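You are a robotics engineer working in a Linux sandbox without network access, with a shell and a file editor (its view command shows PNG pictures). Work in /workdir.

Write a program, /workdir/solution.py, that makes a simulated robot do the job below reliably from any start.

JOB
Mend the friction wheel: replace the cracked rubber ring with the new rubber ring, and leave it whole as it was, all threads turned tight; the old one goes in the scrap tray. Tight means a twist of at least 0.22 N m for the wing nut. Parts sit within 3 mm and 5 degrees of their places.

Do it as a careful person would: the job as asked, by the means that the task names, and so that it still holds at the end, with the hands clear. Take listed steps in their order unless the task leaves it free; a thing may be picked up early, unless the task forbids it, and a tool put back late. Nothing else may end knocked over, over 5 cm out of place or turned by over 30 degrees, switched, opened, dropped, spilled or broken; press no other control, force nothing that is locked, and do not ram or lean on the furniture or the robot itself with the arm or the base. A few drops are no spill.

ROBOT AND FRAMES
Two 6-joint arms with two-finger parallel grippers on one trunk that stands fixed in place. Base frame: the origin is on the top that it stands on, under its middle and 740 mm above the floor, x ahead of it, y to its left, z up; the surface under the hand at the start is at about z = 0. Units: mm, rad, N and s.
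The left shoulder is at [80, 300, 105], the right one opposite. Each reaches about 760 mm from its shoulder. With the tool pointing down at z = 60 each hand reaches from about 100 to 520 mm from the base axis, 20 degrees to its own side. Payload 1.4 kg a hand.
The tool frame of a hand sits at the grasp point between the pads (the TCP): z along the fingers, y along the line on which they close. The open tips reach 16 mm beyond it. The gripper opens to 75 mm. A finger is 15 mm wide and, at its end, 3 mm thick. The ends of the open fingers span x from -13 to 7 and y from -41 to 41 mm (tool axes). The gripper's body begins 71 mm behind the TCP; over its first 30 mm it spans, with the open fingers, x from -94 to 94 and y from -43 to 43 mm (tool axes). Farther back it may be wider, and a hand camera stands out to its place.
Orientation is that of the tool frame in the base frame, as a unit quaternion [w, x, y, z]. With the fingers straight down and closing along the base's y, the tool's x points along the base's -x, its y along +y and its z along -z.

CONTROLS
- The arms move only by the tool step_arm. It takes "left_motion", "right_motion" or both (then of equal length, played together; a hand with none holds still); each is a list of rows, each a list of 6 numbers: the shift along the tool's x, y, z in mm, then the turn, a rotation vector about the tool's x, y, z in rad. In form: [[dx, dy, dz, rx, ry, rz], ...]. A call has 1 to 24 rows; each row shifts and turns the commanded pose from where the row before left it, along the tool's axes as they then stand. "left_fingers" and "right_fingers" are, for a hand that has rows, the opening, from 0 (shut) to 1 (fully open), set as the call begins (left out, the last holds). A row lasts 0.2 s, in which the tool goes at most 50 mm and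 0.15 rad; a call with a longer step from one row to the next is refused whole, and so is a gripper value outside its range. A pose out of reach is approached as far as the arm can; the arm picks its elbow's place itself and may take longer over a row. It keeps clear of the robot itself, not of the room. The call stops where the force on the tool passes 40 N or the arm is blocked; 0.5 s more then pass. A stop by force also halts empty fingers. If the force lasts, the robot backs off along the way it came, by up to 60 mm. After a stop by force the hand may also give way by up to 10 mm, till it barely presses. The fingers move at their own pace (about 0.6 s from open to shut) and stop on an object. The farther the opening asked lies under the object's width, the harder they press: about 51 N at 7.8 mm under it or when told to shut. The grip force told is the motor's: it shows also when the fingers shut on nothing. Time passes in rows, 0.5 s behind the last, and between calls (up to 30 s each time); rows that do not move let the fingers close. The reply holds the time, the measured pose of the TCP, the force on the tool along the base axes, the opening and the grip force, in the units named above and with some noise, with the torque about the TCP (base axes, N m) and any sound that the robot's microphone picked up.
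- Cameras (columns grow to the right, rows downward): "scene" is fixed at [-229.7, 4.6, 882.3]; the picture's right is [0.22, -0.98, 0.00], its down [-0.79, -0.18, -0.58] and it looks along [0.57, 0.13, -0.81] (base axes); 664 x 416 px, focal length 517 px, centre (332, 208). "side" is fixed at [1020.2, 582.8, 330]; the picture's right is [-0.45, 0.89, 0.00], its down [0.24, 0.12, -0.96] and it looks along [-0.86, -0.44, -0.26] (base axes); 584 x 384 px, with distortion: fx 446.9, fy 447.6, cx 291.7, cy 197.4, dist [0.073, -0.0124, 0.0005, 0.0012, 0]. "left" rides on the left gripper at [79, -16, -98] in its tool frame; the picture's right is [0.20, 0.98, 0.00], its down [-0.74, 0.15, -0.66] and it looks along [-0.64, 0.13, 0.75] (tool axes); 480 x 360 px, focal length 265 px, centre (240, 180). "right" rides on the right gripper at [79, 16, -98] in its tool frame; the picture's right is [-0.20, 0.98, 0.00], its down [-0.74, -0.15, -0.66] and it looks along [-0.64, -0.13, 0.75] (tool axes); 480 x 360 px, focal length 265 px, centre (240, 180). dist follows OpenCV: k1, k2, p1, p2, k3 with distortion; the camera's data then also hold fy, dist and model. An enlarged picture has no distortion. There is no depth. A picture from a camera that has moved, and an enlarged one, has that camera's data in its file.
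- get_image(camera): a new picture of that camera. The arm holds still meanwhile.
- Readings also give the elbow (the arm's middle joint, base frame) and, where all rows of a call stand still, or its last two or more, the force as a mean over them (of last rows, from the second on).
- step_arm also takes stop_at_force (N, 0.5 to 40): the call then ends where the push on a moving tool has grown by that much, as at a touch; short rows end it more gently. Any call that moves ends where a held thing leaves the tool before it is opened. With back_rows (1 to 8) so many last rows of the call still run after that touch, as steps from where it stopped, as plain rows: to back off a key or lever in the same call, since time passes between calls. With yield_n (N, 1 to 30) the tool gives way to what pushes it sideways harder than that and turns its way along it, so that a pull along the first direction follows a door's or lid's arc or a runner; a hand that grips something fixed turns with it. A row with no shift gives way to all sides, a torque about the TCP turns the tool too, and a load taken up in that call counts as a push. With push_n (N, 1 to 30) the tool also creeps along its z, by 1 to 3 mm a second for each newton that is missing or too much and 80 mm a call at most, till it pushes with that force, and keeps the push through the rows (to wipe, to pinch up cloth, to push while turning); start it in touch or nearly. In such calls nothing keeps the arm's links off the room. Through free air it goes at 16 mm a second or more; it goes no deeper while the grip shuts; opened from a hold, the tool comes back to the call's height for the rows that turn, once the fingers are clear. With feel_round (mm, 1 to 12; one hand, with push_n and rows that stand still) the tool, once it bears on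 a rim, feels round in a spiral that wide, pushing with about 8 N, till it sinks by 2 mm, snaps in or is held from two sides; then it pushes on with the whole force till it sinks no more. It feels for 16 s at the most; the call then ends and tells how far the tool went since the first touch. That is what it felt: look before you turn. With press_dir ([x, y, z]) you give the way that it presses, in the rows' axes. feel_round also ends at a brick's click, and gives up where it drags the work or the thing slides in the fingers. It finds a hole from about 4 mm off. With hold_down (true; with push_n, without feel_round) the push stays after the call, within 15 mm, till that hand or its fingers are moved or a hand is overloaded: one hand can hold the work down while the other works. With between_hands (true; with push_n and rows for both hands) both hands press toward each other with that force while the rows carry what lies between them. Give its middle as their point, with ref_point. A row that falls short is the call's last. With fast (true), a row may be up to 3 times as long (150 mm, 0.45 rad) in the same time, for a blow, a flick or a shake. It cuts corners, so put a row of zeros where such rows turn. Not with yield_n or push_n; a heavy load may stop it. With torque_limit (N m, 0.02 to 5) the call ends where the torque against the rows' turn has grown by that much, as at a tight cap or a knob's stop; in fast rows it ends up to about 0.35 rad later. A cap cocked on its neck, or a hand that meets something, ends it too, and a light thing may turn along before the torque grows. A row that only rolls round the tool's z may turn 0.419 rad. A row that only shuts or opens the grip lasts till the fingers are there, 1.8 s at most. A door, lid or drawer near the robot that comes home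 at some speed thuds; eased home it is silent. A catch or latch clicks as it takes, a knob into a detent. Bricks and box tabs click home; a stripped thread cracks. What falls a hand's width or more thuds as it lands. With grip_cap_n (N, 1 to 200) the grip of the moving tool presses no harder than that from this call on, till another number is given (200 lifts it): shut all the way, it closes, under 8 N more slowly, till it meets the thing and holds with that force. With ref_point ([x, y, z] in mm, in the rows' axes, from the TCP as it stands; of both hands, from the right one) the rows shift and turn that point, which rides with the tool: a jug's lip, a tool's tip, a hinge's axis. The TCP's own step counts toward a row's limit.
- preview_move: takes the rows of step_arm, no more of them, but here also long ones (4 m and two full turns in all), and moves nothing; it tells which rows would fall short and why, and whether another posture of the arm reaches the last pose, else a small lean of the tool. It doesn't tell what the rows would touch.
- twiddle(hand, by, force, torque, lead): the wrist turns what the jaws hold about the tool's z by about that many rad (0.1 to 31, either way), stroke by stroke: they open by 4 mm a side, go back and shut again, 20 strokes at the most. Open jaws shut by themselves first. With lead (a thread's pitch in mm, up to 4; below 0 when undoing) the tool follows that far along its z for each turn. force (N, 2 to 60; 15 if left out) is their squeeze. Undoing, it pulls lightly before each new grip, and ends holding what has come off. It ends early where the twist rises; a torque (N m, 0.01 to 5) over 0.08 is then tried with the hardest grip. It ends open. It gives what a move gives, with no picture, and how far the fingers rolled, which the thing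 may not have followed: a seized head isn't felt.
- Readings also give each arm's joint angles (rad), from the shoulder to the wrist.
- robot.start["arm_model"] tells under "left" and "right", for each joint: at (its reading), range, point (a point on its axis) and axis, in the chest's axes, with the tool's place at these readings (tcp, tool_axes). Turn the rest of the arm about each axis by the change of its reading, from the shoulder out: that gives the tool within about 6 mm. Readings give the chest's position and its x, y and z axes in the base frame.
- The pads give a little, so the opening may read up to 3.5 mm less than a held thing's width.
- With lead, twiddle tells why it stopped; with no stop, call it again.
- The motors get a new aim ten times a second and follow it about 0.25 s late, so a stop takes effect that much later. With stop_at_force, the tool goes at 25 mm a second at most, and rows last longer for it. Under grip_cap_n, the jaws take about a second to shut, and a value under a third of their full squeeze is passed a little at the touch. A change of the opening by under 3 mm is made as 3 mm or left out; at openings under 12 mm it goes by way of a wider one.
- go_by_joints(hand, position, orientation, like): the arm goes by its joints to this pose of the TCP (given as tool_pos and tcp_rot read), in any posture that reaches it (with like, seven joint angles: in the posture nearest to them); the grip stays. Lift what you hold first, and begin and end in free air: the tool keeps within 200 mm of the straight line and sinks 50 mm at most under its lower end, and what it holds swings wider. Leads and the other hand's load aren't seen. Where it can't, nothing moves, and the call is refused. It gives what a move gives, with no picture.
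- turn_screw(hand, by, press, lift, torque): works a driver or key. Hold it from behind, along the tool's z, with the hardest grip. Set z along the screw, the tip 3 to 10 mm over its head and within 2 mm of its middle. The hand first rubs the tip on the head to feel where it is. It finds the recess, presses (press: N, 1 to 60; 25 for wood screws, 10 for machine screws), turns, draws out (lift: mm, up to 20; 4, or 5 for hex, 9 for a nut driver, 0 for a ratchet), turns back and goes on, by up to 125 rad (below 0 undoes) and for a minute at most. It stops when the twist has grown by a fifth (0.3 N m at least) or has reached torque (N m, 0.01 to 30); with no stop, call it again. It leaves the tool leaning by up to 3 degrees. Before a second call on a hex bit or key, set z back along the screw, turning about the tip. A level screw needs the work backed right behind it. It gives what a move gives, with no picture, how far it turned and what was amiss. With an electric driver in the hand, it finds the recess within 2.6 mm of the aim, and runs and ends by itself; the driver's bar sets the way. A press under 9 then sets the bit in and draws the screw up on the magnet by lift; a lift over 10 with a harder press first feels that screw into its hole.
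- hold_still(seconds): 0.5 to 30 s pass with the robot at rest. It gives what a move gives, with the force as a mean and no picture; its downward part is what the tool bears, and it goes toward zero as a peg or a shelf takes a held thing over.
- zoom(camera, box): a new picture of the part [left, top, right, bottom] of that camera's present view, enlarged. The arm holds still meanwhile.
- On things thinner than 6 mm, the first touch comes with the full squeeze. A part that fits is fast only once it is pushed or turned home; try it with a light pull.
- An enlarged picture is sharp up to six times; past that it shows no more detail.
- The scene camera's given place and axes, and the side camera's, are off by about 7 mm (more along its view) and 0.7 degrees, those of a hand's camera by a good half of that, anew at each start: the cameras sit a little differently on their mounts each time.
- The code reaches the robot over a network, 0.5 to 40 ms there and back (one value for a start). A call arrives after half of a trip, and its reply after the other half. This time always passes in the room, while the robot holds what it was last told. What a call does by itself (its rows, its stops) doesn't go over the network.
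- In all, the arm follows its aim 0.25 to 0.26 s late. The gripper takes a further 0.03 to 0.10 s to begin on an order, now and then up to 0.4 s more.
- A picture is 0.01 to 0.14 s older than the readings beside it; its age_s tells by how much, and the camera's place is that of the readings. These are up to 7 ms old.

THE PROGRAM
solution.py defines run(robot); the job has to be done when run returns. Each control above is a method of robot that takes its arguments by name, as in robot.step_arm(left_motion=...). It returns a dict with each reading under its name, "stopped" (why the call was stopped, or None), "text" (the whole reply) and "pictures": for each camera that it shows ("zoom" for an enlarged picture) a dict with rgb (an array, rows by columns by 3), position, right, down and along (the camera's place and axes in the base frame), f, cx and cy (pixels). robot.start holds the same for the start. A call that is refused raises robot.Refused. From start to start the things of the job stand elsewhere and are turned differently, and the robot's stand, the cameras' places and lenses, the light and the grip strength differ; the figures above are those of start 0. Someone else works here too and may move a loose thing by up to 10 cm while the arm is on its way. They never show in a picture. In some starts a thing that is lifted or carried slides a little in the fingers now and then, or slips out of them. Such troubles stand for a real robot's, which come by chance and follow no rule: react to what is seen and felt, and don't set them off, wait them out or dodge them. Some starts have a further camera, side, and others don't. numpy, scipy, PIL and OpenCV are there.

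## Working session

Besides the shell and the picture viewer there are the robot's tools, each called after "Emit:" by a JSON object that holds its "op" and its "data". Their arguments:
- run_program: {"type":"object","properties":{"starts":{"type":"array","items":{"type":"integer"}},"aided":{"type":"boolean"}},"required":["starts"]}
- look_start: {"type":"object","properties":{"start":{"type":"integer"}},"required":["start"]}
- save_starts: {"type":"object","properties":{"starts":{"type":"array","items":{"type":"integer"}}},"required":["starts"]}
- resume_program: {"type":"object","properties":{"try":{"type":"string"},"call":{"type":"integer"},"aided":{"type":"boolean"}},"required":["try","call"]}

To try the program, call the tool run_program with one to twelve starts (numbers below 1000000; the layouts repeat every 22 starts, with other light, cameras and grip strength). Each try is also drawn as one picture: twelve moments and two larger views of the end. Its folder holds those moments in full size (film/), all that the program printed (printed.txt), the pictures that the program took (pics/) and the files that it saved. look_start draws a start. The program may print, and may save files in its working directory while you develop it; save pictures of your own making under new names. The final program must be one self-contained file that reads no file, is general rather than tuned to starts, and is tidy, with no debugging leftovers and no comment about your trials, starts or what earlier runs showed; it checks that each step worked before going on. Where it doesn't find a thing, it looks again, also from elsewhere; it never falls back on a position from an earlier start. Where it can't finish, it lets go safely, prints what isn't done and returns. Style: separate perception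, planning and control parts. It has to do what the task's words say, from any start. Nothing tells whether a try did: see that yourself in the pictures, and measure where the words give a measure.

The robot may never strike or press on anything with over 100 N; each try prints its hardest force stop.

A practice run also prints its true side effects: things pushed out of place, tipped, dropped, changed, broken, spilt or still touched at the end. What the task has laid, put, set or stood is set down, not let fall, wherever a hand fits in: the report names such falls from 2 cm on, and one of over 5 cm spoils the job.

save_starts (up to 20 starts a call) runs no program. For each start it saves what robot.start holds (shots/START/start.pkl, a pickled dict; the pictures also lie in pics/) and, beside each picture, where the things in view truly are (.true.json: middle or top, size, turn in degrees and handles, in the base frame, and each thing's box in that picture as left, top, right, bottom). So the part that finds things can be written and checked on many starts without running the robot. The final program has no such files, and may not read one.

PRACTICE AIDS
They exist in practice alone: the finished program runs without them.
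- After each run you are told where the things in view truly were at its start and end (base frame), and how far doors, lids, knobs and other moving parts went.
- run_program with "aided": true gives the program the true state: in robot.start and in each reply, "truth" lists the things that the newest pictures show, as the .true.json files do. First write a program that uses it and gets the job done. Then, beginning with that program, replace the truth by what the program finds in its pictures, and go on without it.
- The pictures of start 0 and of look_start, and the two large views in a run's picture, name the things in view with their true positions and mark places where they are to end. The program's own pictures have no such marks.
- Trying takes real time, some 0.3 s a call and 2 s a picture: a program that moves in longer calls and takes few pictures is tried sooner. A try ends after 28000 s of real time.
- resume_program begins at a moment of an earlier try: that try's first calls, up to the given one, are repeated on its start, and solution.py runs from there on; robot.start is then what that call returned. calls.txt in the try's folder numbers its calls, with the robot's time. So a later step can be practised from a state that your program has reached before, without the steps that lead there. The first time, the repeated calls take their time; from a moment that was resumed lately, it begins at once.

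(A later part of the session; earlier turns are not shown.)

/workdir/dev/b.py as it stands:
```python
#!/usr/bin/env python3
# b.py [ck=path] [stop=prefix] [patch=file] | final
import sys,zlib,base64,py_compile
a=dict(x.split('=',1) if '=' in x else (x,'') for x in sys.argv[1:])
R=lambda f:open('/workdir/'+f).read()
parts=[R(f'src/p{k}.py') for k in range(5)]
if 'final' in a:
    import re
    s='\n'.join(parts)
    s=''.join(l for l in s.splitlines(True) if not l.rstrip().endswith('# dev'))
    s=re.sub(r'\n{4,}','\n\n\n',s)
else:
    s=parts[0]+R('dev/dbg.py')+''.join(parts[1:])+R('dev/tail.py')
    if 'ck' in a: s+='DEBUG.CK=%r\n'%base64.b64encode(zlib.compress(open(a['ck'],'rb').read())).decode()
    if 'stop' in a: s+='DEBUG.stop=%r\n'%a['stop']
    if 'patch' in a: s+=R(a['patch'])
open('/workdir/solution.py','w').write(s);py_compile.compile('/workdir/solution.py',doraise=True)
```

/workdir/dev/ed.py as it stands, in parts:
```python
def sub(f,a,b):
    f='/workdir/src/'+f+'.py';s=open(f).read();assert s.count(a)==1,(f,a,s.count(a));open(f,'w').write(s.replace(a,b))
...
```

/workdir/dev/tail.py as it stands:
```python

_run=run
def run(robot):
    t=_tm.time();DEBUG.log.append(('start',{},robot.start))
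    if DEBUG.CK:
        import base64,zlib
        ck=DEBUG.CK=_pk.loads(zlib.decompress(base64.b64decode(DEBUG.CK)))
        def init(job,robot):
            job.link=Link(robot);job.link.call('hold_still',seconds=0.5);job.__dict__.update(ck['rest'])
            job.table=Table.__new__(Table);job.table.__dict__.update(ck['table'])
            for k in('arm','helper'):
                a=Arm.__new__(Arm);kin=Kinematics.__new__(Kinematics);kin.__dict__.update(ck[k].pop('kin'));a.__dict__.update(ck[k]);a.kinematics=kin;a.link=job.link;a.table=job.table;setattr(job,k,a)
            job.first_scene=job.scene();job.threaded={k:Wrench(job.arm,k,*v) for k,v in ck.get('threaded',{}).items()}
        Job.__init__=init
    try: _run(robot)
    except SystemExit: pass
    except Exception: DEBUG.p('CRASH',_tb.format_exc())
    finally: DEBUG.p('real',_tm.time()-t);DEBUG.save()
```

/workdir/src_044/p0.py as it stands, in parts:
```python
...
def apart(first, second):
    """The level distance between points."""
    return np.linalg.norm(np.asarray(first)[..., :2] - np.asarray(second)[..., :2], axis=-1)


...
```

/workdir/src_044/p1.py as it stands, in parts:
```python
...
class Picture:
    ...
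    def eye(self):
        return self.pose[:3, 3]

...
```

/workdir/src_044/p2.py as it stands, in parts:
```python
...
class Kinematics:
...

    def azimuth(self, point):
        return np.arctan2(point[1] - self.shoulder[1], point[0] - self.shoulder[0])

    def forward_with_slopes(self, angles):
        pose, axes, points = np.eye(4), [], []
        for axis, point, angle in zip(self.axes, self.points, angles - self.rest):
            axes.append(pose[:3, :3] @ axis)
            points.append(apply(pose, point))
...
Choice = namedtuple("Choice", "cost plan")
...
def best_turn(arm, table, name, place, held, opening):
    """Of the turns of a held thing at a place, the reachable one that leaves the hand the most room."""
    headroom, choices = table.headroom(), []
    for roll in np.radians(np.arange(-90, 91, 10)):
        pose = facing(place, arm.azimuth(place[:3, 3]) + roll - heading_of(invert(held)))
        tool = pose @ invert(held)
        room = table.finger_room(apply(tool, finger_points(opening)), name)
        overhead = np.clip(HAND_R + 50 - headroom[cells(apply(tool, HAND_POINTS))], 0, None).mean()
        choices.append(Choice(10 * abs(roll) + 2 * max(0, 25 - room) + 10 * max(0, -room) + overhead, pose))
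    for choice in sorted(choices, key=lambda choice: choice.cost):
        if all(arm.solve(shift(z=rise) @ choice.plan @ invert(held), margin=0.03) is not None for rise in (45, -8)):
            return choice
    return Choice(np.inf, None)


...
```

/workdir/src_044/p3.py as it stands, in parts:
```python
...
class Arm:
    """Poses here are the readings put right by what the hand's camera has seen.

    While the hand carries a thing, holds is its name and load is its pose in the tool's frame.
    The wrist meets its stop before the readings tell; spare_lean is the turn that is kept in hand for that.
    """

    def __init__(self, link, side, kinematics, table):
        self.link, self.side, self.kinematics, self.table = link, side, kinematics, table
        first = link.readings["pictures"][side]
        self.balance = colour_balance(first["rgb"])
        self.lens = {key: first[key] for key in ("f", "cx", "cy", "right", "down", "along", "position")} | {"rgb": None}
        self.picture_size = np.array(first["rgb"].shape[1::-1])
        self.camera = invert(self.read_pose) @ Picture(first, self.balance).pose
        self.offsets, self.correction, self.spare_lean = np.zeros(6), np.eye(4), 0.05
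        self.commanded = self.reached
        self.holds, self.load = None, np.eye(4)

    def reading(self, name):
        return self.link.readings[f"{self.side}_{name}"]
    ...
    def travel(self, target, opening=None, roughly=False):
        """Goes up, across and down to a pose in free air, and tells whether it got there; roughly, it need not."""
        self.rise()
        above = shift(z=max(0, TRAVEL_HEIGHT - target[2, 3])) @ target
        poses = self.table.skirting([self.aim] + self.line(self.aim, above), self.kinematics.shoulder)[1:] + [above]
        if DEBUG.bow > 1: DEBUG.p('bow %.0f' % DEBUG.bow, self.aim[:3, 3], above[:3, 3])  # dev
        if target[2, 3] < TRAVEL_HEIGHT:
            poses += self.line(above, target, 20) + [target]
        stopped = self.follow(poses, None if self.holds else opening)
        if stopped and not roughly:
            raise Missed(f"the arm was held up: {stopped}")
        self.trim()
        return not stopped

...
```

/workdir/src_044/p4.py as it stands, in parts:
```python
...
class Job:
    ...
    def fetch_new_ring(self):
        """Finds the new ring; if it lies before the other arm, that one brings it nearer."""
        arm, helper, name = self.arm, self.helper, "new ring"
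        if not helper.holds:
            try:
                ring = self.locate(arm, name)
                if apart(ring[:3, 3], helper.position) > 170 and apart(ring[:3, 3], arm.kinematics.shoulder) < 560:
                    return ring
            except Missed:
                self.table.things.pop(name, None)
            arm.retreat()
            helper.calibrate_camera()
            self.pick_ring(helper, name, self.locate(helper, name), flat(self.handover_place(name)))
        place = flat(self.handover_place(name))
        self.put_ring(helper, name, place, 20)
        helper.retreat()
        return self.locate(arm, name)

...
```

Emit:
{"op": "resume_program", "data": {"try": "045_start168", "call": 247}}

```text
start 168: the program ran to its end; ended at 569 s after 128 calls; force stops 0; side effects: none; picture: runs/048_start168/film.png
truly, at the start (base frame, mm): new rubber ring middle [207.0, -81.0, 8.0], turned 91.0 degrees; clamp plate middle [332.0, 92.0, 56.0], turned -135.0 degrees; wing nut middle [301.0, 60.0, 59.0], turned -135.0 degrees; wing nut middle [376.0, 80.0, 59.0], turned -135.0 degrees; wing nut middle [321.0, 135.0, 59.0], turned -135.0 degrees; cracked rubber ring middle [332.0, 92.0, 38.0], turned -135.0 degrees; scrap top [599.0, 260.0, 4.0], turned -146.0 degrees; scrap tray middle [599.0, 260.0, 15.0], turned -146.0 degrees; leaflet middle [619.0, -71.0, 133.0], turned -137.0 degrees
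truly, at the end (base frame, mm): new rubber ring middle [141.0, -124.0, 8.0], turned 92.0 degrees; clamp plate middle [310.0, 273.0, 10.0], turned -105.0 degrees; wing nut middle [206.0, 58.0, 10.0], turned -82.0 degrees; wing nut middle [413.0, 202.0, 10.0], turned -39.0 degrees; wing nut middle [226.0, 174.0, 10.0], turned -132.0 degrees; cracked rubber ring middle [595.0, 268.0, 12.0], turned -161.0 degrees; scrap top [599.0, 260.0, 4.0], turned -146.0 degrees; scrap tray middle [599.0, 260.0, 15.0], turned -146.0 degrees
```

```bash
cd /workdir && echo "                            $(for y in $(seq -220 40 220); do printf '%7d ' $y; done)"; grep "MAP\|CRASH" runs/048_start168/out.txt | sed 's/^\[[^]]*\] //' | awk '{printf "            %s\n",$0}'; grep "  ~ " runs/048_start168/out.txt | cut -c1-330 | awk 'NR%9==1'
```

```text
                               -220    -180    -140    -100     -60     -20      20      60     100     140     180     220 
            MAP left   20    .     A  +0p  A  +0p    .       .       .       .       .       .    ok +30p  M +20p    .   
            MAP left   60    .       .     M  +0p    .       .       .       .       .       .    ok  +0p    .       .   
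            MAP left  100    .     A  +0p ok  +0p ok  +0p    .       .       .       .    ok  +0p ok  +0p  M  +0p    .   
            MAP left  140    .     A  +0p ok +10p ok  +0p ok  +0p ok  +0p ok  +0p ok  +0p ok  +0p ok  +0p  M  +0p    .   
            MAP left  180  A +40p  A +10p ok +10p ok  +0p ok  +0p ok  +0p ok -30p ok +40p ok +20p ok  +0p ok  +0p  M  +0p
            MAP left  220 ok +50p ok +20p ok +20p ok  +0p ok  +0p ok -20p ok -50p ok +60p ok +40p ok +20p ok +10p ok  +0p
            MAP left  260 ok +90p ok +70p ok +60p ok +40p ok  +0p ok -30p ok  +0m ok  +0m ok  +0m ok +20p ok +40p ok +30p
            MAP right   20    .    ok  +0p  M +30p    .       .       .       .       .       .     A +20m  A +10m    .   
            MAP right   60    .       .    ok  +0m    .       .       .       .       .       .    ok  +0m    .       .   
            MAP right  100    .     M  +0m ok  +0m ok  +0m    .       .       .       .    ok  +0m ok -20m ok -20m    .   
            MAP right  140    .    ok  +0p ok  +0m ok  +0m ok  +0m ok  +0m ok  +0m ok  +0m ok  +0m ok  +0m ok -20m    .   
            MAP right  180 ok  +0p ok  +0p ok  +0p ok  +0m ok  +0m ok  +0m ok -20m ok -40m ok +40p ok +30p ok +60p  A -30m
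            MAP right  220 ok  +0p ok  +0p ok  +0p ok  +0p ok  +0p ok  +0m ok +20p ok -20p ok +10p ok  +0p ok +70p ok  +0m
            MAP right  260 ok  +0p ok  +0p ok  +0p ok  +0p ok  +0p ok  +0p ok  +0p ok  +0p ok +30p ok +50p ok +80p  A +10p
[7 507s]   ~ left 20 -180 (0.15, 1, 4, 0) [  87.9 -184.2   18.9] 16 left hand would fall short: row 15, 16 (row 15: the arm would meet the other arm; short by 25.0 mm and 0.035 rad; no clear posture reaches the last pose from here)
[7 507s]   ~ left 100 100 (0.0, 1, 0, 2) [166.7 113.3  19. ] 10 every row is in reach
[7 507s]   ~ left 140 60 (0.0, 1, 0, 2) [204.5  81.5  19. ] 10 every row is in reach
[7 507s]   ~ left 180 -20 (0.0, 1, 0, 2) [243.7   3.9  19. ] 11 every row is in reach
[7 507s]   ~ left 220 -140 (0.0, 1, 3, 2) [272.1 -96.3  19. ] 11 every row is in reach
[7 507s]   ~ left 220 220 (0.0, 1, 0, 2) [250.4 280.8  19. ] 5 every row is in reach
[7 507s]   ~ left 260 100 (0.0, -1, 0, 13) [211.9  51.9  19. ] 8 every row is in reach
[10 537s]   ~ right 60 140 (0.15, -1, 1, 0) [128.  138.5  18.9] 15 every row is in reach
[10 537s]   ~ right 140 -100 (0.0, -1, 0, 2) [ 203.2 -125.2   19. ] 9 every row is in reach
[10 537s]   ~ right 180 -180 (0.0, 1, 0, 1) [ 131.9 -132.    19. ] 7 every row is in reach
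[10 537s]   ~ right 180 180 (0.0, 1, 10, 1) [132.7 131.1  19. ] 19 every row is in reach
[10 537s]   ~ right 220 60 (0.0, 1, 3, 1) [171.  107.2  19. ] 12 every row is in reach
[10 537s]   ~ right 260 -60 (0.0, 1, 0, 1) [207.7 -16.5  19. ] 9 every row is in reach
```

```bash
cd /workdir && cat dev/ed.py && cat > dev/e1.py <<'E'
exec(open('dev/ed.py').read())
sub('p3','''    The wrist meets its stop before the readings tell; spare_lean is the turn that is kept in hand for that.
''','''    The wrist meets its stop before the readings tell; spare_lean is the turn that is kept in hand for that.
    The points in barred are those that the tool was held up on its way to.
''')
sub('p3','''        self.holds, self.load = None, np.eye(4)

    def reading''','''        self.holds, self.load, self.barred = None, np.eye(4), []

    def reading''')
sub('p3','''        if stopped and not roughly:
            raise Missed''','''        if stopped and not roughly:
            self.barred.append(target[:3, 3])
            raise Missed''')
sub('p3','''    def azimuth(self, point):
        return self.kinematics.azimuth(point)
''','''    def azimuth(self, point):
        return self.kinematics.azimuth(point)

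    def distance(self, point):
        """How far a point is, seen from above, from any part of the arm."""
        return apart(point, np.linspace(self.kinematics.shoulder, self.position, 9)).min()
''')
sub('p2','''        choices.append(Choice(10 * abs(roll) + 2 * max(0, 25 - room) + 10 * max(0, -room) + overhead, pose))
''','''        barred = sum(max(0, 60 - apart(tool[:3, 3], point)) for point in arm.barred)
        choices.append(Choice(10 * abs(roll) + 2 * max(0, 25 - room) + 10 * max(0, -room) + overhead + barred, pose))
''')
sub('p4','''apart(ring[:3, 3], helper.position) > 170''','''helper.distance(ring[:3, 3]) > 170''')
E
python dev/e1.py && cat > dev/patch_a.py <<'E'

Arm.barred = []
E
cat > dev/patch_b.py <<'E'

Arm.barred = []
Arm.distance = lambda self, point: 999
E
grep -c "SLIP" runs/0[2-4]*/out.txt | grep -v ":0" | tr '\n' ' '; python dev/b.py ck=runs/046_start168/ck_9.pkl stop="put the clamp" patch=dev/patch_b.py
```

```text
def sub(f,a,b):
    f='/workdir/src/'+f+'.py';s=open(f).read();assert s.count(a)==1,(f,a,s.count(a));open(f,'w').write(s.replace(a,b))
def between(f,a,b,new):
    f='/workdir/src/'+f+'.py';s=open(f).read();assert s.count(a)==1,(a,s.count(a));i=s.index(a);j=s.index(b,i+1);open(f,'w').write(s[:i]+new+s[j:])
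runs/020_start19/out.txt:1 runs/022_start24/out.txt:1 runs/022_start27/out.txt:1 runs/022_start34/out.txt:2 runs/023_start24/out.txt:3 runs/023_start27/out.txt:2 runs/023_start29/out.txt:2 runs/023_start34/out.txt:2 runs/024_start50/out.txt:1 runs/024_start51/out.txt:1 runs/025_start0/out.txt:8 runs/025_start1/out.txt:8 runs/025_start11/out.txt:8 runs/025_start13/out.txt:7 runs/025_start2/out.txt:6 runs/025_start20/out.txt:8 runs/025_start21/out.txt:9 runs/025_start3/out.txt:7 runs/025_start4/out.txt:9 runs/025_start5/out.txt:7 runs/025_start7/out.txt:8 runs/025_start8/out.txt:7 runs/026_start0/out.txt:1 runs/026_start1/out.txt:4 runs/026_start11/out.txt:7 runs/026_start13/out.txt:4 runs/026_start2/out.txt:1 runs/026_start20/out.txt:1 runs/026_start21/out.txt:10 runs/026_start3/out.txt:1 runs/026_start4/out.txt:1 runs/026_start5/out.txt:3 runs/026_start7/out.txt:2 runs/026_start8/out.txt:10 runs/028_start0/out.txt:4 runs/028_start1/out.txt:2 runs/028_start11/out.txt:4 runs/028_start13/out.txt:5 runs/028_start2/out.txt:8 runs/028_start20/out.txt:4 runs/028_start21/out.txt:11 runs/028_start3/out.txt:10 runs/028_start4/out.txt:11 runs/028_start5/out.txt:6 runs/028_start7/out.txt:3 runs/028_start8/out.txt:6 runs/029_start13/out.txt:5 runs/029_start2/out.txt:8 runs/029_start4/out.txt:5 runs/029_start5/out.txt:2 runs/030_start59/out.txt:1 runs/031_start65/out.txt:1 runs/031_start69/out.txt:1 runs/031_start87/out.txt:3 runs/032_start80/out.txt:1 runs/032_start82/out.txt:1 runs/035_start88/out.txt:1 runs/038_start110/out.txt:1 runs/039_start119/out.txt:1 runs/039_start129/out.txt:1 runs/040_start132/out.txt:1 runs/040_start136/out.txt:1 runs/040_start137/out.txt:1 runs/043_start160/out.txt:1 
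```

Emit:
{"op": "resume_program", "data": {"try": "045_start168", "call": 247}}

```text
start 168: the program ran to its end; ended at 554 s after 54 calls; force stops 0; side effects: none; picture: runs/049_start168/film.png
truly, at the start (base frame, mm): new rubber ring middle [207.0, -81.0, 8.0], turned 91.0 degrees; clamp plate middle [332.0, 92.0, 56.0], turned -135.0 degrees; wing nut middle [301.0, 60.0, 59.0], turned -135.0 degrees; wing nut middle [376.0, 80.0, 59.0], turned -135.0 degrees; wing nut middle [321.0, 135.0, 59.0], turned -135.0 degrees; cracked rubber ring middle [332.0, 92.0, 38.0], turned -135.0 degrees; scrap top [599.0, 260.0, 4.0], turned -146.0 degrees; scrap tray middle [599.0, 260.0, 15.0], turned -146.0 degrees; leaflet middle [619.0, -71.0, 133.0], turned -137.0 degrees
truly, at the end (base frame, mm): new rubber ring middle [333.0, 92.0, 38.0], turned 111.0 degrees; clamp plate middle [310.0, 273.0, 10.0], turned -105.0 degrees; wing nut middle [206.0, 58.0, 10.0], turned -82.0 degrees; wing nut middle [413.0, 202.0, 10.0], turned -39.0 degrees; wing nut middle [226.0, 174.0, 10.0], turned -132.0 degrees; cracked rubber ring middle [595.0, 268.0, 12.0], turned -161.0 degrees; scrap top [599.0, 260.0, 4.0], turned -146.0 degrees; scrap tray middle [599.0, 260.0, 15.0], turned -146.0 degrees; leaflet middle [619.0, -71.0, 133.0], turned -137.0 degrees
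```

```bash
cd /workdir && grep -v "~holds" runs/049_start168/out.txt | cut -c1-260; python dev/b.py ck=runs/046_start168/ck_9.pkl stop="put the clamp" patch=dev/patch_a.py
```

```text
[2 497s] ===== seat the new ring (ck 9)
[6 502s] locate new ring 0.78 [ 144.4 -134.5    8.4] yaw -0 tilt 1.1 []
[6 502s] plan new ring (0.0, 1, 0, 2) roll 0
[7 505s] TEXT ['left hand out of reach, approached as far as the arm can: row 4 (row 4: the arm would meet the other arm; short by 10.0 mm and 0.017 rad)'] 34.2
[7 505s] MISSED the arm was held up: out of reach
[9 506s] locate new ring 0.75 [ 144.3 -134.4    8.8] yaw -0 tilt 1.0 []
[9 506s] plan new ring (0.0, 1, 18, 2) roll 50
[11 510s] close [ 144.7 -133.9    7.1] yaw -29 tilt 0.8 []
[16 517s] ring up  o 16.0 F [-0.1  0.6 -1.1] T -0.01 p [180.5 -73.1  94. ] h 43 []
[18 520s] TEXT ['stopped in row 6 (left hand): the held thing left the tool; the commanded pose is now the measured one'] 0.0
[18 520s] SLIP new ring [241.8 -22.7  80.6] yaw -36 tilt 0.4 []
[18 520s] MISSED the new ring slipped out of the fingers
[22 523s] locate new ring 0.71 [206.2 -45.3   4.6] yaw -0 tilt 0.5 []
[22 523s] plan new ring (0.0, 1, 0, 2) roll 0
[24 526s] close [206.9 -45.8   4. ] yaw -67 tilt 0.6 []
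[29 533s] ring up  o 16.8 F [-2.7  2.1 -2.7] T 0.02 p [272.9 -19.9  93.7] h -11 []
[32 536s] refit [ 4.2 -0.2  1.2 -0.4  0.4  0. ]
[49 549s] put new ring gap 1.6  o 16.6 F [ 3.1 -1.4  3.3] T 0.05 p [370.4 140.4  50. ] h -11 []
[54 554s] locate new ring 0.02 [332.2  85.9  30.4] yaw -0 tilt 0.2 []
[54 554s] lies at [ 0.1 -0.4  0.4] 0.1906602487085971
[54 554s] ===== put the clamp plate back (ck 8)
[54 554s] real 69.2041368484497
```

Emit:
{"op": "resume_program", "data": {"try": "045_start168", "call": 247}}

```text
start 168: the program ran to its end; ended at 582 s after 73 calls; force stops 0; side effects: none; picture: runs/050_start168/film.png
truly, at the start (base frame, mm): new rubber ring middle [207.0, -81.0, 8.0], turned 91.0 degrees; clamp plate middle [332.0, 92.0, 56.0], turned -135.0 degrees; wing nut middle [301.0, 60.0, 59.0], turned -135.0 degrees; wing nut middle [376.0, 80.0, 59.0], turned -135.0 degrees; wing nut middle [321.0, 135.0, 59.0], turned -135.0 degrees; cracked rubber ring middle [332.0, 92.0, 38.0], turned -135.0 degrees; scrap top [599.0, 260.0, 4.0], turned -146.0 degrees; scrap tray middle [599.0, 260.0, 15.0], turned -146.0 degrees; leaflet middle [619.0, -71.0, 133.0], turned -137.0 degrees
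truly, at the end (base frame, mm): new rubber ring middle [333.0, 92.0, 38.0], turned 110.0 degrees; clamp plate middle [310.0, 273.0, 10.0], turned -105.0 degrees; wing nut middle [206.0, 58.0, 10.0], turned -82.0 degrees; wing nut middle [413.0, 202.0, 10.0], turned -39.0 degrees; wing nut middle [226.0, 174.0, 10.0], turned -132.0 degrees; cracked rubber ring middle [595.0, 268.0, 12.0], turned -161.0 degrees; scrap top [599.0, 260.0, 4.0], turned -146.0 degrees; scrap tray middle [599.0, 260.0, 15.0], turned -146.0 degrees; leaflet middle [619.0, -71.0, 133.0], turned -137.0 degrees
```

```bash
cd /workdir && grep -v "~holds" runs/050_start168/out.txt | cut -c1-260; for f in runs/0{30,31,32,35,38,39,40,41,43}_*/out.txt; do grep -H "SLIP" $f | cut -c1-130; done
```

```text
[2 497s] ===== seat the new ring (ck 9)
[6 502s] locate new ring 0.78 [ 144.2 -134.5    8.4] yaw -0 tilt 1.0 []
[10 510s] camera [12 12 12 12 12 12 11 12] [12 12 12 12 12 12 12 12] [ 85.7   7.9 -99.1]
[12 514s] locate new ring 0.66 [ 138.9 -115.8    3.9] yaw -0 tilt 1.5 []
[12 514s] plan new ring (0.0, -1, 0, 0) roll -0
[14 516s] close [ 140.6 -116.3    1.1] yaw 67 tilt 1.6 []
[18 523s] ring up  o 14.8 F [-0.6  0.  -1.4] T 0.0 p [ 203.8 -142.2   97. ] h 19 []
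[20 525s] refit [3.2 0.5 0.9 0.5 0.6 0. ]
[36 538s] put new ring gap 1.2  o 14.8 F [1.9 2.4 6.4] T -0.02 p [ 264.4 -120.4   20. ] h 14 []
[39 542s] bow 8 [ 263.  -121.5   97.3] [ 260.1 -300.1  130. ]
[43 551s] locate new ring 0.76 [214.2 -93.9   5.6] yaw -0 tilt 0.6 []
[43 551s] plan new ring (0.0, 1, 0, 2) roll 0
[45 554s] close [214.9 -95.    6.5] yaw -69 tilt 0.7 []
[50 561s] ring up  o 16.4 F [ 0.   0.7 -1.4] T -0.01 p [281.1 -69.3  96.8] h -10 []
[52 564s] refit [ 2.  -0.1  0.2 -0.3  0.1  0. ]
[68 576s] put new ring gap 0.7  o 16.4 F [ 2.6 -1.1  4.8] T 0.01 p [371.9 139.8  50.8] h -11 []
[73 582s] locate new ring 0.03 [331.7  85.2  30.5] yaw 0 tilt 0.1 []
[73 582s] lies at [-0.5  0.2  0.5] 0.11576895538866136
[73 582s] ===== put the clamp plate back (ck 8)
[73 582s] real 94.95686459541321
runs/030_start59/out.txt:[292 562s] SLIP plate [275.7 284.8  77.7] yaw 3 tilt 0.9 []
runs/031_start65/out.txt:[227 466s] SLIP old ring [ 371.  -131.8   60.1] yaw 48 tilt 0.2 []
runs/031_start69/out.txt:[522 956s] SLIP nut 3 [367.  116.2  80.2] yaw -0 tilt 0.5 None
runs/031_start87/out.txt:[98 199s] SLIP nut 2 [ 328.1 -144.    78.9] yaw 120 tilt 1.4 None
runs/031_start87/out.txt:[128 290s] SLIP nut 2 [ 249.9 -185.4   17.6] yaw 31 tilt 0.5 None
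runs/031_start87/out.txt:[436 839s] SLIP nut 3 [ 163.9 -121.9   78.5] yaw 39 tilt 0.2 None
runs/032_start80/out.txt:[331 577s] SLIP plate [311.5 264.6  24.1] yaw 15 tilt 1.0 []
runs/032_start82/out.txt:[221 454s] SLIP old ring [422.5 253.5 148.5] yaw -12 tilt 8.9 []
runs/035_start88/out.txt:[46 65s] SLIP new ring [ 256.4 -278.1   22.5] yaw 7 tilt 4.9 []
runs/038_start110/out.txt:[395 649s] SLIP nut 1 [320.6 117.8  79.5] yaw -125 tilt 0.8 None
runs/039_start119/out.txt:[387 724s] SLIP nut 2 [313.1  48.1  76.9] yaw -66 tilt 0.6 None
runs/039_start129/out.txt:[468 872s] SLIP nut 3 [409.1 112.   82.5] yaw 80 tilt 0.4 None
runs/040_start132/out.txt:[383 638s] SLIP nut 1 [316.1 122.4  83.9] yaw -124 tilt 0.7 None
runs/040_start136/out.txt:[360 622s] SLIP nut 1 [426.9 244.3  58.3] yaw -98 tilt 0.3 None
runs/040_start137/out.txt:[337 585s] SLIP nut 1 [394.6 276.3  87.2] yaw -94 tilt 0.6 None
runs/043_start160/out.txt:[157 341s] SLIP nut 2 [345.5 104.4  14.5] yaw -35 tilt 0.1 None
```

View /workdir/runs/050_start168/film.png

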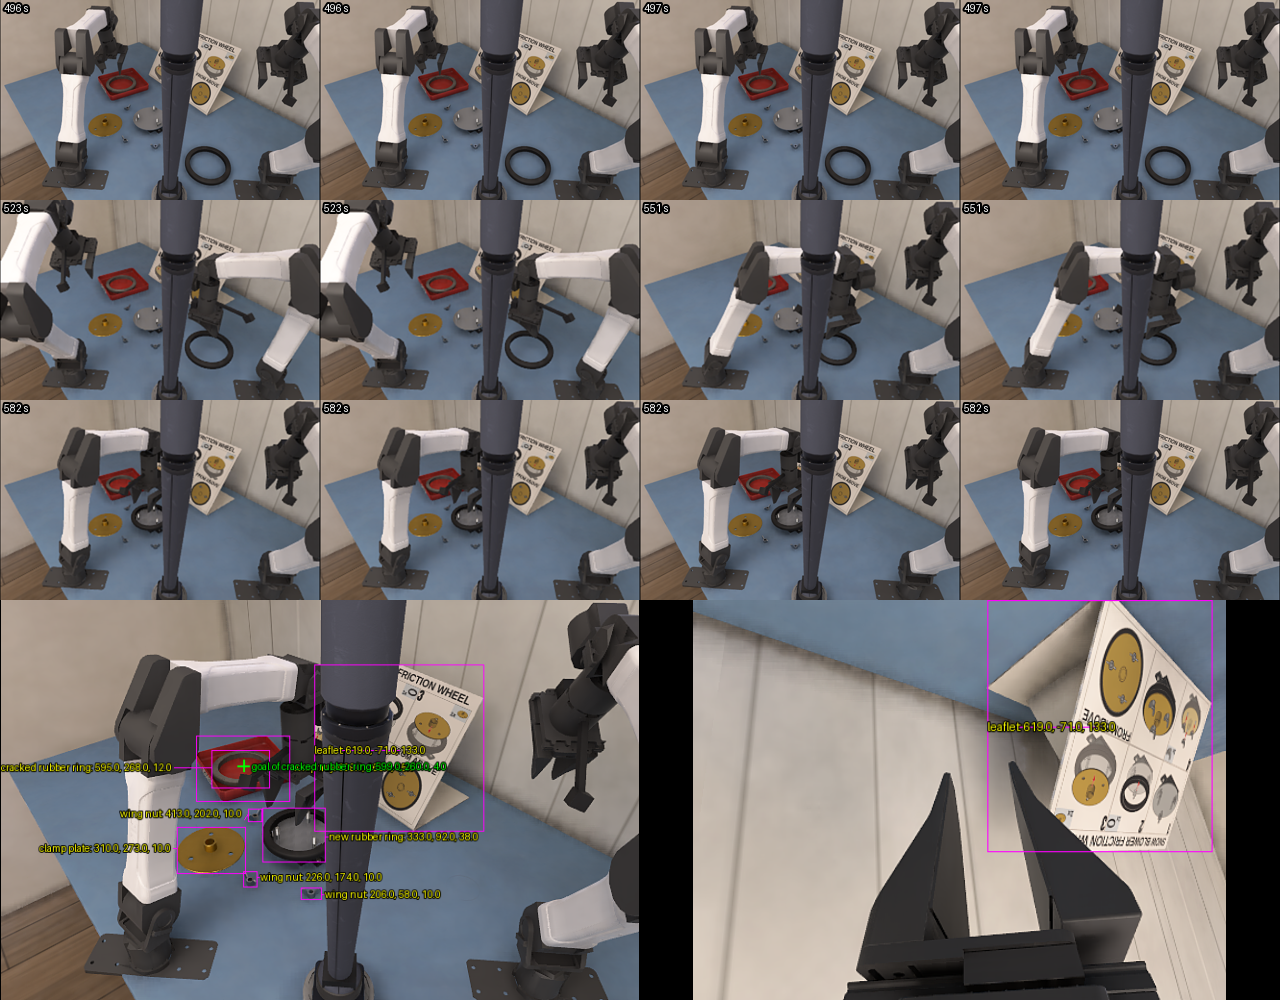

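```bash
cd /workdir && cp -r src src_051 && python dev/b.py && cat dev/rep.sh
```

```text
for d in runs/$1_start*; do echo "== $d T: $(grep 'tight at' $d/out.txt | sed -E 's/.* T ([-0-9.]+) .*/\1/' | tr '\n' ' ') printed: $(wc -c < $d/printed.txt)"; grep -E "MISSED|FAILED|CRASH|SLIP|TEXT" $d/out.txt | grep -v "stops so far: ., the hardest at 4. N'\]" | cut -c1-190 | head -8; done
```

Emit:
{"op": "run_program", "data": {"starts": [173,174,175,176,177,178,179,180,181,182,183,184]}}

```text
start 173: the program ran to its end; ended at 1037 s after 555 calls; force stops 0; side effects: none; picture: runs/051_start173/film.png
truly, at the start (base frame, mm): new rubber ring middle [203.0, -47.0, 8.0], turned 174.0 degrees; clamp plate middle [368.0, 127.0, 56.0], turned -135.0 degrees; wing nut middle [336.0, 95.0, 59.0], turned -135.0 degrees; wing nut middle [411.0, 116.0, 59.0], turned -135.0 degrees; wing nut middle [356.0, 171.0, 59.0], turned -135.0 degrees; cracked rubber ring middle [368.0, 127.0, 38.0], turned -135.0 degrees; scrap top [594.0, 274.0, 4.0], turned -131.0 degrees; scrap tray middle [594.0, 274.0, 15.0], turned -131.0 degrees; leaflet middle [652.0, -16.0, 133.0], turned -139.0 degrees
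truly, at the end (base frame, mm): new rubber ring middle [368.0, 128.0, 38.0], turned -156.0 degrees; clamp plate middle [368.0, 128.0, 56.0], turned -135.0 degrees; wing nut middle [336.0, 95.0, 58.0], turned 26.0 degrees; wing nut middle [411.0, 116.0, 58.0], turned 34.0 degrees; wing nut middle [356.0, 171.0, 58.0], turned 42.0 degrees; cracked rubber ring middle [589.0, 275.0, 12.0], turned -90.0 degrees; scrap top [594.0, 274.0, 4.0], turned -131.0 degrees; scrap tray middle [594.0, 274.0, 15.0], turned -131.0 degrees

start 174: the program ran to its end; ended at 1102 s after 597 calls; force stops 0; side effects: none; picture: runs/051_start174/film.png
truly, at the start (base frame, mm): new rubber ring middle [252.0, -234.0, 8.0], turned 130.0 degrees; clamp plate middle [368.0, 127.0, 56.0], turned -135.0 degrees; wing nut middle [336.0, 95.0, 59.0], turned -135.0 degrees; wing nut middle [411.0, 116.0, 59.0], turned -135.0 degrees; wing nut middle [356.0, 171.0, 59.0], turned -135.0 degrees; cracked rubber ring middle [368.0, 127.0, 38.0], turned -135.0 degrees; scrap top [518.0, 392.0, 4.0], turned -162.0 degrees; scrap tray middle [518.0, 392.0, 15.0], turned -162.0 degrees; leaflet middle [599.0, -9.0, 133.0], turned -117.0 degrees
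truly, at the end (base frame, mm): new rubber ring middle [369.0, 127.0, 38.0], turned -163.0 degrees; clamp plate middle [368.0, 126.0, 56.0], turned -135.0 degrees; wing nut middle [336.0, 95.0, 58.0], turned 32.0 degrees; wing nut middle [411.0, 116.0, 58.0], turned -67.0 degrees; wing nut middle [356.0, 171.0, 58.0], turned 51.0 degrees; cracked rubber ring middle [518.0, 393.0, 12.0], turned -176.0 degrees; scrap top [518.0, 392.0, 4.0], turned -162.0 degrees; scrap tray middle [518.0, 392.0, 15.0], turned -162.0 degrees

start 175: the program ran to its end; ended at 1052 s after 565 calls; force stops 0; side effects: none; picture: runs/051_start175/film.png
truly, at the start (base frame, mm): new rubber ring middle [558.0, -378.0, 8.0], turned 67.0 degrees; clamp plate middle [368.0, -127.0, 56.0], turned -45.0 degrees; wing nut middle [400.0, -159.0, 59.0], turned -45.0 degrees; wing nut middle [379.0, -84.0, 59.0], turned -45.0 degrees; wing nut middle [324.0, -139.0, 59.0], turned -45.0 degrees; cracked rubber ring middle [368.0, -127.0, 38.0], turned -45.0 degrees; scrap top [260.0, 81.0, 4.0], turned -35.0 degrees; scrap tray middle [260.0, 81.0, 15.0], turned -35.0 degrees; leaflet middle [625.0, 66.0, 133.0], turned -49.0 degrees
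truly, at the end (base frame, mm): new rubber ring middle [368.0, -128.0, 38.0], turned 98.0 degrees; clamp plate middle [368.0, -128.0, 56.0], turned -46.0 degrees; wing nut middle [400.0, -159.0, 58.0], turned 74.0 degrees; wing nut middle [379.0, -84.0, 58.0], turned 88.0 degrees; wing nut middle [324.0, -139.0, 58.0], turned -27.0 degrees; cracked rubber ring middle [263.0, 79.0, 12.0], turned 10.0 degrees; scrap top [260.0, 81.0, 4.0], turned -35.0 degrees; scrap tray middle [260.0, 81.0, 15.0], turned -35.0 degrees

start 176: the program ran to its end; ended at 1081 s after 599 calls; force stops 0; side effects: none; picture: runs/051_start176/film.png
truly, at the start (base frame, mm): new rubber ring middle [258.0, -267.0, 8.0], turned 77.0 degrees; clamp plate middle [332.0, 92.0, 56.0], turned -135.0 degrees; wing nut middle [301.0, 60.0, 59.0], turned -135.0 degrees; wing nut middle [376.0, 80.0, 59.0], turned -135.0 degrees; wing nut middle [321.0, 135.0, 59.0], turned -135.0 degrees; cracked rubber ring middle [332.0, 92.0, 38.0], turned -135.0 degrees; scrap top [446.0, 331.0, 4.0], turned -147.0 degrees; scrap tray middle [446.0, 331.0, 15.0], turned -147.0 degrees; leaflet middle [606.0, -34.0, 133.0], turned -135.0 degrees
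truly, at the end (base frame, mm): new rubber ring middle [333.0, 92.0, 38.0], turned 171.0 degrees; clamp plate middle [333.0, 92.0, 56.0], turned -135.0 degrees; wing nut middle [301.0, 60.0, 58.0], turned 11.0 degrees; wing nut middle [376.0, 80.0, 58.0], turned 27.0 degrees; wing nut middle [321.0, 135.0, 58.0], turned 30.0 degrees; cracked rubber ring middle [445.0, 334.0, 12.0], turned -100.0 degrees; scrap top [446.0, 331.0, 4.0], turned -147.0 degrees; scrap tray middle [446.0, 331.0, 15.0], turned -147.0 degrees

start 177: the program ran to its end; ended at 1035 s after 563 calls; force stops 0; side effects: none; picture: runs/051_start177/film.png
truly, at the start (base frame, mm): new rubber ring middle [145.0, 78.0, 8.0], turned -43.0 degrees; clamp plate middle [332.0, 233.0, 56.0], turned -135.0 degrees; wing nut middle [301.0, 202.0, 59.0], turned -135.0 degrees; wing nut middle [376.0, 222.0, 59.0], turned -135.0 degrees; wing nut middle [321.0, 277.0, 59.0], turned -135.0 degrees; cracked rubber ring middle [332.0, 233.0, 38.0], turned -135.0 degrees; scrap top [473.0, 499.0, 4.0], turned -155.0 degrees; leaflet middle [591.0, 147.0, 133.0], turned -149.0 degrees; scrap tray middle [473.0, 499.0, 15.0], turned -155.0 degrees
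truly, at the end (base frame, mm): new rubber ring middle [334.0, 233.0, 38.0], turned -7.0 degrees; clamp plate middle [333.0, 234.0, 56.0], turned -135.0 degrees; wing nut middle [301.0, 202.0, 58.0], turned -138.0 degrees; wing nut middle [376.0, 222.0, 58.0], turned 112.0 degrees; wing nut middle [321.0, 277.0, 58.0], turned -121.0 degrees; cracked rubber ring middle [470.0, 499.0, 12.0], turned -25.0 degrees; scrap top [473.0, 499.0, 4.0], turned -155.0 degrees; scrap tray middle [473.0, 499.0, 15.0], turned -155.0 degrees; leaflet middle [591.0, 147.0, 133.0], turned -149.0 degrees

start 178: the program ran to its end; ended at 1073 s after 570 calls; force stops 0; side effects: none; picture: runs/051_start178/film.png
truly, at the start (base frame, mm): new rubber ring middle [147.0, -128.0, 8.0], turned -113.0 degrees; clamp plate middle [297.0, 127.0, 56.0], turned -135.0 degrees; wing nut middle [265.0, 95.0, 59.0], turned -135.0 degrees; wing nut middle [340.0, 116.0, 59.0], turned -135.0 degrees; wing nut middle [285.0, 171.0, 59.0], turned -135.0 degrees; cracked rubber ring middle [297.0, 127.0, 38.0], turned -135.0 degrees; scrap top [492.0, 270.0, 4.0], turned -167.0 degrees; scrap tray middle [492.0, 270.0, 15.0], turned -167.0 degrees; leaflet middle [551.0, -69.0, 133.0], turned -135.0 degrees
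truly, at the end (base frame, mm): new rubber ring middle [297.0, 128.0, 38.0], turned -77.0 degrees; clamp plate middle [297.0, 127.0, 56.0], turned -135.0 degrees; wing nut middle [265.0, 95.0, 58.0], turned 18.0 degrees; wing nut middle [340.0, 116.0, 58.0], turned 28.0 degrees; wing nut middle [285.0, 171.0, 58.0], turned 22.0 degrees; cracked rubber ring middle [490.0, 271.0, 12.0], turned -122.0 degrees; scrap top [492.0, 270.0, 4.0], turned -167.0 degrees; scrap tray middle [492.0, 270.0, 15.0], turned -167.0 degrees; leaflet middle [551.0, -69.0, 133.0], turned -135.0 degrees

start 179: the program ran to its end; ended at 1122 s after 605 calls; force stops 1, the hardest at 40 N; side effects: none; picture: runs/051_start179/film.png
truly, at the start (base frame, mm): new rubber ring middle [203.0, -145.0, 8.0], turned 104.0 degrees; clamp plate middle [368.0, 198.0, 56.0], turned -135.0 degrees; wing nut middle [336.0, 166.0, 59.0], turned -135.0 degrees; wing nut middle [411.0, 186.0, 59.0], turned -135.0 degrees; wing nut middle [356.0, 241.0, 59.0], turned -135.0 degrees; cracked rubber ring middle [368.0, 198.0, 38.0], turned -135.0 degrees; scrap top [589.0, 397.0, 4.0], turned -145.0 degrees; scrap tray middle [589.0, 397.0, 15.0], turned -145.0 degrees; leaflet middle [617.0, 36.0, 133.0], turned -133.0 degrees
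truly, at the end (base frame, mm): new rubber ring middle [367.0, 198.0, 38.0], turned 147.0 degrees; clamp plate middle [368.0, 198.0, 56.0], turned -134.0 degrees; wing nut middle [336.0, 166.0, 58.0], turned 41.0 degrees; wing nut middle [411.0, 186.0, 58.0], turned -137.0 degrees; wing nut middle [356.0, 241.0, 58.0], turned -132.0 degrees; cracked rubber ring middle [585.0, 400.0, 12.0], turned -4.0 degrees; scrap top [589.0, 397.0, 4.0], turned -145.0 degrees; scrap tray middle [589.0, 397.0, 15.0], turned -145.0 degrees

start 180: the program ran to its end; ended at 1085 s after 573 calls; force stops 0; side effects: none; picture: runs/051_start180/film.png
truly, at the start (base frame, mm): new rubber ring middle [200.0, 57.0, 8.0], turned -154.0 degrees; clamp plate middle [438.0, 198.0, 56.0], turned -135.0 degrees; wing nut middle [407.0, 166.0, 59.0], turned -135.0 degrees; wing nut middle [482.0, 186.0, 59.0], turned -135.0 degrees; wing nut middle [427.0, 241.0, 59.0], turned -135.0 degrees; cracked rubber ring middle [438.0, 198.0, 38.0], turned -135.0 degrees; scrap top [661.0, 441.0, 4.0], turned -151.0 degrees; scrap tray middle [661.0, 441.0, 15.0], turned -151.0 degrees; leaflet middle [612.0, -21.0, 133.0], turned -144.0 degrees
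truly, at the end (base frame, mm): new rubber ring middle [439.0, 198.0, 38.0], turned -128.0 degrees; clamp plate middle [438.0, 198.0, 56.0], turned -135.0 degrees; wing nut middle [407.0, 166.0, 58.0], turned -143.0 degrees; wing nut middle [482.0, 186.0, 58.0], turned -134.0 degrees; wing nut middle [427.0, 241.0, 58.0], turned 57.0 degrees; cracked rubber ring middle [657.0, 443.0, 12.0], turned -165.0 degrees; scrap top [661.0, 441.0, 4.0], turned -151.0 degrees

start 181: the program ran to its end; ended at 1018 s after 553 calls; force stops 0; side effects: none; picture: runs/051_start181/film.png
truly, at the start (base frame, mm): new rubber ring middle [198.0, 40.0, 8.0], turned -148.0 degrees; clamp plate middle [403.0, 233.0, 56.0], turned -135.0 degrees; wing nut middle [371.0, 202.0, 59.0], turned -135.0 degrees; wing nut middle [447.0, 222.0, 59.0], turned -135.0 degrees; wing nut middle [391.0, 277.0, 59.0], turned -135.0 degrees; cracked rubber ring middle [403.0, 233.0, 38.0], turned -135.0 degrees; scrap tray middle [561.0, 480.0, 15.0], turned -151.0 degrees; leaflet middle [694.0, 121.0, 133.0], turned -126.0 degrees
truly, at the end (base frame, mm): new rubber ring middle [403.0, 233.0, 38.0], turned -124.0 degrees; clamp plate middle [403.0, 234.0, 56.0], turned -134.0 degrees; wing nut middle [371.0, 202.0, 58.0], turned -139.0 degrees; wing nut middle [447.0, 222.0, 58.0], turned -132.0 degrees; wing nut middle [391.0, 277.0, 58.0], turned -115.0 degrees; cracked rubber ring middle [561.0, 481.0, 12.0], turned -163.0 degrees; scrap top [561.0, 480.0, 4.0], turned -151.0 degrees; scrap tray middle [561.0, 480.0, 15.0], turned -151.0 degrees

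start 182: the program ran to its end; ended at 1118 s after 602 calls; force stops 0; side effects: none; picture: runs/051_start182/film.png
truly, at the start (base frame, mm): new rubber ring middle [264.0, -153.0, 8.0], turned -15.0 degrees; clamp plate middle [438.0, 198.0, 56.0], turned -135.0 degrees; wing nut middle [407.0, 166.0, 59.0], turned -135.0 degrees; wing nut middle [482.0, 186.0, 59.0], turned -135.0 degrees; wing nut middle [427.0, 241.0, 59.0], turned -135.0 degrees; cracked rubber ring middle [438.0, 198.0, 38.0], turned -135.0 degrees; scrap top [613.0, 403.0, 4.0], turned -160.0 degrees; scrap tray middle [613.0, 403.0, 15.0], turned -160.0 degrees; leaflet middle [692.0, 66.0, 133.0], turned -136.0 degrees
truly, at the end (base frame, mm): new rubber ring middle [438.0, 198.0, 38.0], turned 44.0 degrees; clamp plate middle [439.0, 198.0, 56.0], turned -135.0 degrees; wing nut middle [407.0, 166.0, 58.0], turned -141.0 degrees; wing nut middle [482.0, 186.0, 58.0], turned -140.0 degrees; wing nut middle [427.0, 241.0, 58.0], turned 56.0 degrees; cracked rubber ring middle [616.0, 406.0, 12.0], turned -169.0 degrees; scrap top [613.0, 403.0, 4.0], turned -160.0 degrees; scrap tray middle [613.0, 403.0, 15.0], turned -160.0 degrees

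start 183: the program ran to its end; ended at 1048 s after 566 calls; force stops 0; side effects: none; picture: runs/051_start183/film.png
truly, at the start (base frame, mm): new rubber ring middle [205.0, -6.0, 8.0], turned -135.0 degrees; clamp plate middle [403.0, 163.0, 56.0], turned -135.0 degrees; wing nut middle [371.0, 131.0, 59.0], turned -135.0 degrees; wing nut middle [447.0, 151.0, 59.0], turned -135.0 degrees; wing nut middle [391.0, 206.0, 59.0], turned -135.0 degrees; cracked rubber ring middle [403.0, 163.0, 38.0], turned -135.0 degrees; scrap top [531.0, 432.0, 4.0], turned -110.0 degrees; scrap tray middle [531.0, 432.0, 15.0], turned -110.0 degrees; leaflet middle [625.0, -74.0, 133.0], turned -133.0 degrees
truly, at the end (base frame, mm): new rubber ring middle [403.0, 163.0, 38.0], turned -99.0 degrees; clamp plate middle [404.0, 163.0, 56.0], turned -135.0 degrees; wing nut middle [371.0, 131.0, 58.0], turned 47.0 degrees; wing nut middle [447.0, 151.0, 58.0], turned 167.0 degrees; wing nut middle [391.0, 206.0, 58.0], turned -131.0 degrees; cracked rubber ring middle [525.0, 433.0, 12.0], turned -69.0 degrees; scrap top [531.0, 432.0, 4.0], turned -110.0 degrees; scrap tray middle [531.0, 432.0, 15.0], turned -110.0 degrees

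start 184: the program ran to its end; ended at 1027 s after 551 calls; force stops 0; side effects: none; picture: runs/051_start184/film.png
truly, at the start (base frame, mm): new rubber ring middle [261.0, 30.0, 8.0], turned -8.0 degrees; clamp plate middle [438.0, 198.0, 56.0], turned -135.0 degrees; wing nut middle [407.0, 166.0, 59.0], turned -135.0 degrees; wing nut middle [482.0, 186.0, 59.0], turned -135.0 degrees; wing nut middle [427.0, 241.0, 59.0], turned -135.0 degrees; cracked rubber ring middle [438.0, 198.0, 38.0], turned -135.0 degrees; scrap top [653.0, 319.0, 4.0], turned -118.0 degrees; scrap tray middle [653.0, 319.0, 15.0], turned -118.0 degrees; leaflet middle [606.0, -94.0, 133.0], turned -135.0 degrees
truly, at the end (base frame, mm): new rubber ring middle [438.0, 198.0, 38.0], turned 46.0 degrees; clamp plate middle [438.0, 197.0, 56.0], turned -135.0 degrees; wing nut middle [407.0, 166.0, 58.0], turned -138.0 degrees; wing nut middle [482.0, 186.0, 58.0], turned -122.0 degrees; wing nut middle [427.0, 241.0, 58.0], turned -129.0 degrees; cracked rubber ring middle [651.0, 320.0, 12.0], turned -83.0 degrees; scrap top [653.0, 319.0, 4.0], turned -118.0 degrees; leaflet middle [606.0, -94.0, 133.0], turned -135.0 degrees
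```

```bash
cd /workdir && sh dev/rep.sh 051; grep -n -B8 -A8 "TEXT" runs/051_start179/out.txt | grep -v "~holds" | cut -c1-230 | head -40
```

```text
== runs/051_start173 T: 0.54 0.66 0.7 0.64 0.62 0.71  printed: 0
== runs/051_start174 T: 0.67 0.61 0.61 0.61 0.76 0.64  printed: 0
== runs/051_start175 T: 0.56 0.54 0.7 0.82 0.59 0.59  printed: 0
== runs/051_start176 T: 0.56 0.66 0.65 0.6 0.78 0.57  printed: 0
== runs/051_start177 T: 0.53 0.66 0.62 0.69 0.59 0.62  printed: 0
== runs/051_start178 T: 0.68 0.7 0.73 0.83 0.63 0.58  printed: 0
== runs/051_start179 T: 0.83 0.53 0.71 0.55 0.74 0.6  printed: 0
[59 77s] TEXT ['stopped in row 1 (right hand): the force on the tool passed its limit at 40 N (the readings are from after the stop); the commanded pose is now the measured one'] 27.6
== runs/051_start180 T: 0.57 0.79 0.53 0.61 0.59 0.6  printed: 0
== runs/051_start181 T: 0.54 0.57 0.56 0.57 0.58 0.6  printed: 0
== runs/051_start182 T: 0.58 0.53 0.71 0.58 0.71 0.6  printed: 0
== runs/051_start183 T: 0.63 0.55 0.69 0.56 0.56 0.71  printed: 0
== runs/051_start184 T: 0.62 0.79 0.58 0.76 0.57 0.66  printed: 0
28-[36 54s] locate new ring 0.59 [ 200.1 -151.     0.2] yaw 0 tilt 2.6 []
29-[36 54s] plan new ring (0.0, -1, 0, 0) roll 0
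31-[38 57s] close [ 201.5 -149.4    2.9] yaw 47 tilt 2.7 []
32-[42 63s] ring up  o 15.7 F [ 0.5  0.2 -1.7] T -0.01 p [ 252.1 -196.2   95.7] h 19 []
34-[44 66s] refit [ 3.5 -0.5  0.4  0.7 -0.2  0. ]
35-[58 77s] put new ring gap 0.7  o 15.6 F [1.  3.6 9.6] T 0.0 p [269.  -31.4  20.1] h 11 []
36:[59 77s] TEXT ['stopped in row 1 (right hand): the force on the tool passed its limit at 40 N (the readings are from after the stop); the commanded pose is now the measured one'] 27.6
38-[64 88s] locate new ring 0.70 [209.4   7.1   3.3] yaw -0 tilt 0.4 []
39-[64 88s] ===== find room for the clamp plate (ck 15)
40-[64 88s] ===== take off nut 1 (ck 14)
41-[66 91s] stud [133  48  39  22  25  20] [139  48  48  32  32  31] [-1.   0.3 -0.3]
43-[69 94s] wings 45.0 49.7058199440128 None
44-[71 97s] wings 45.0 48.27988796852168 None
```

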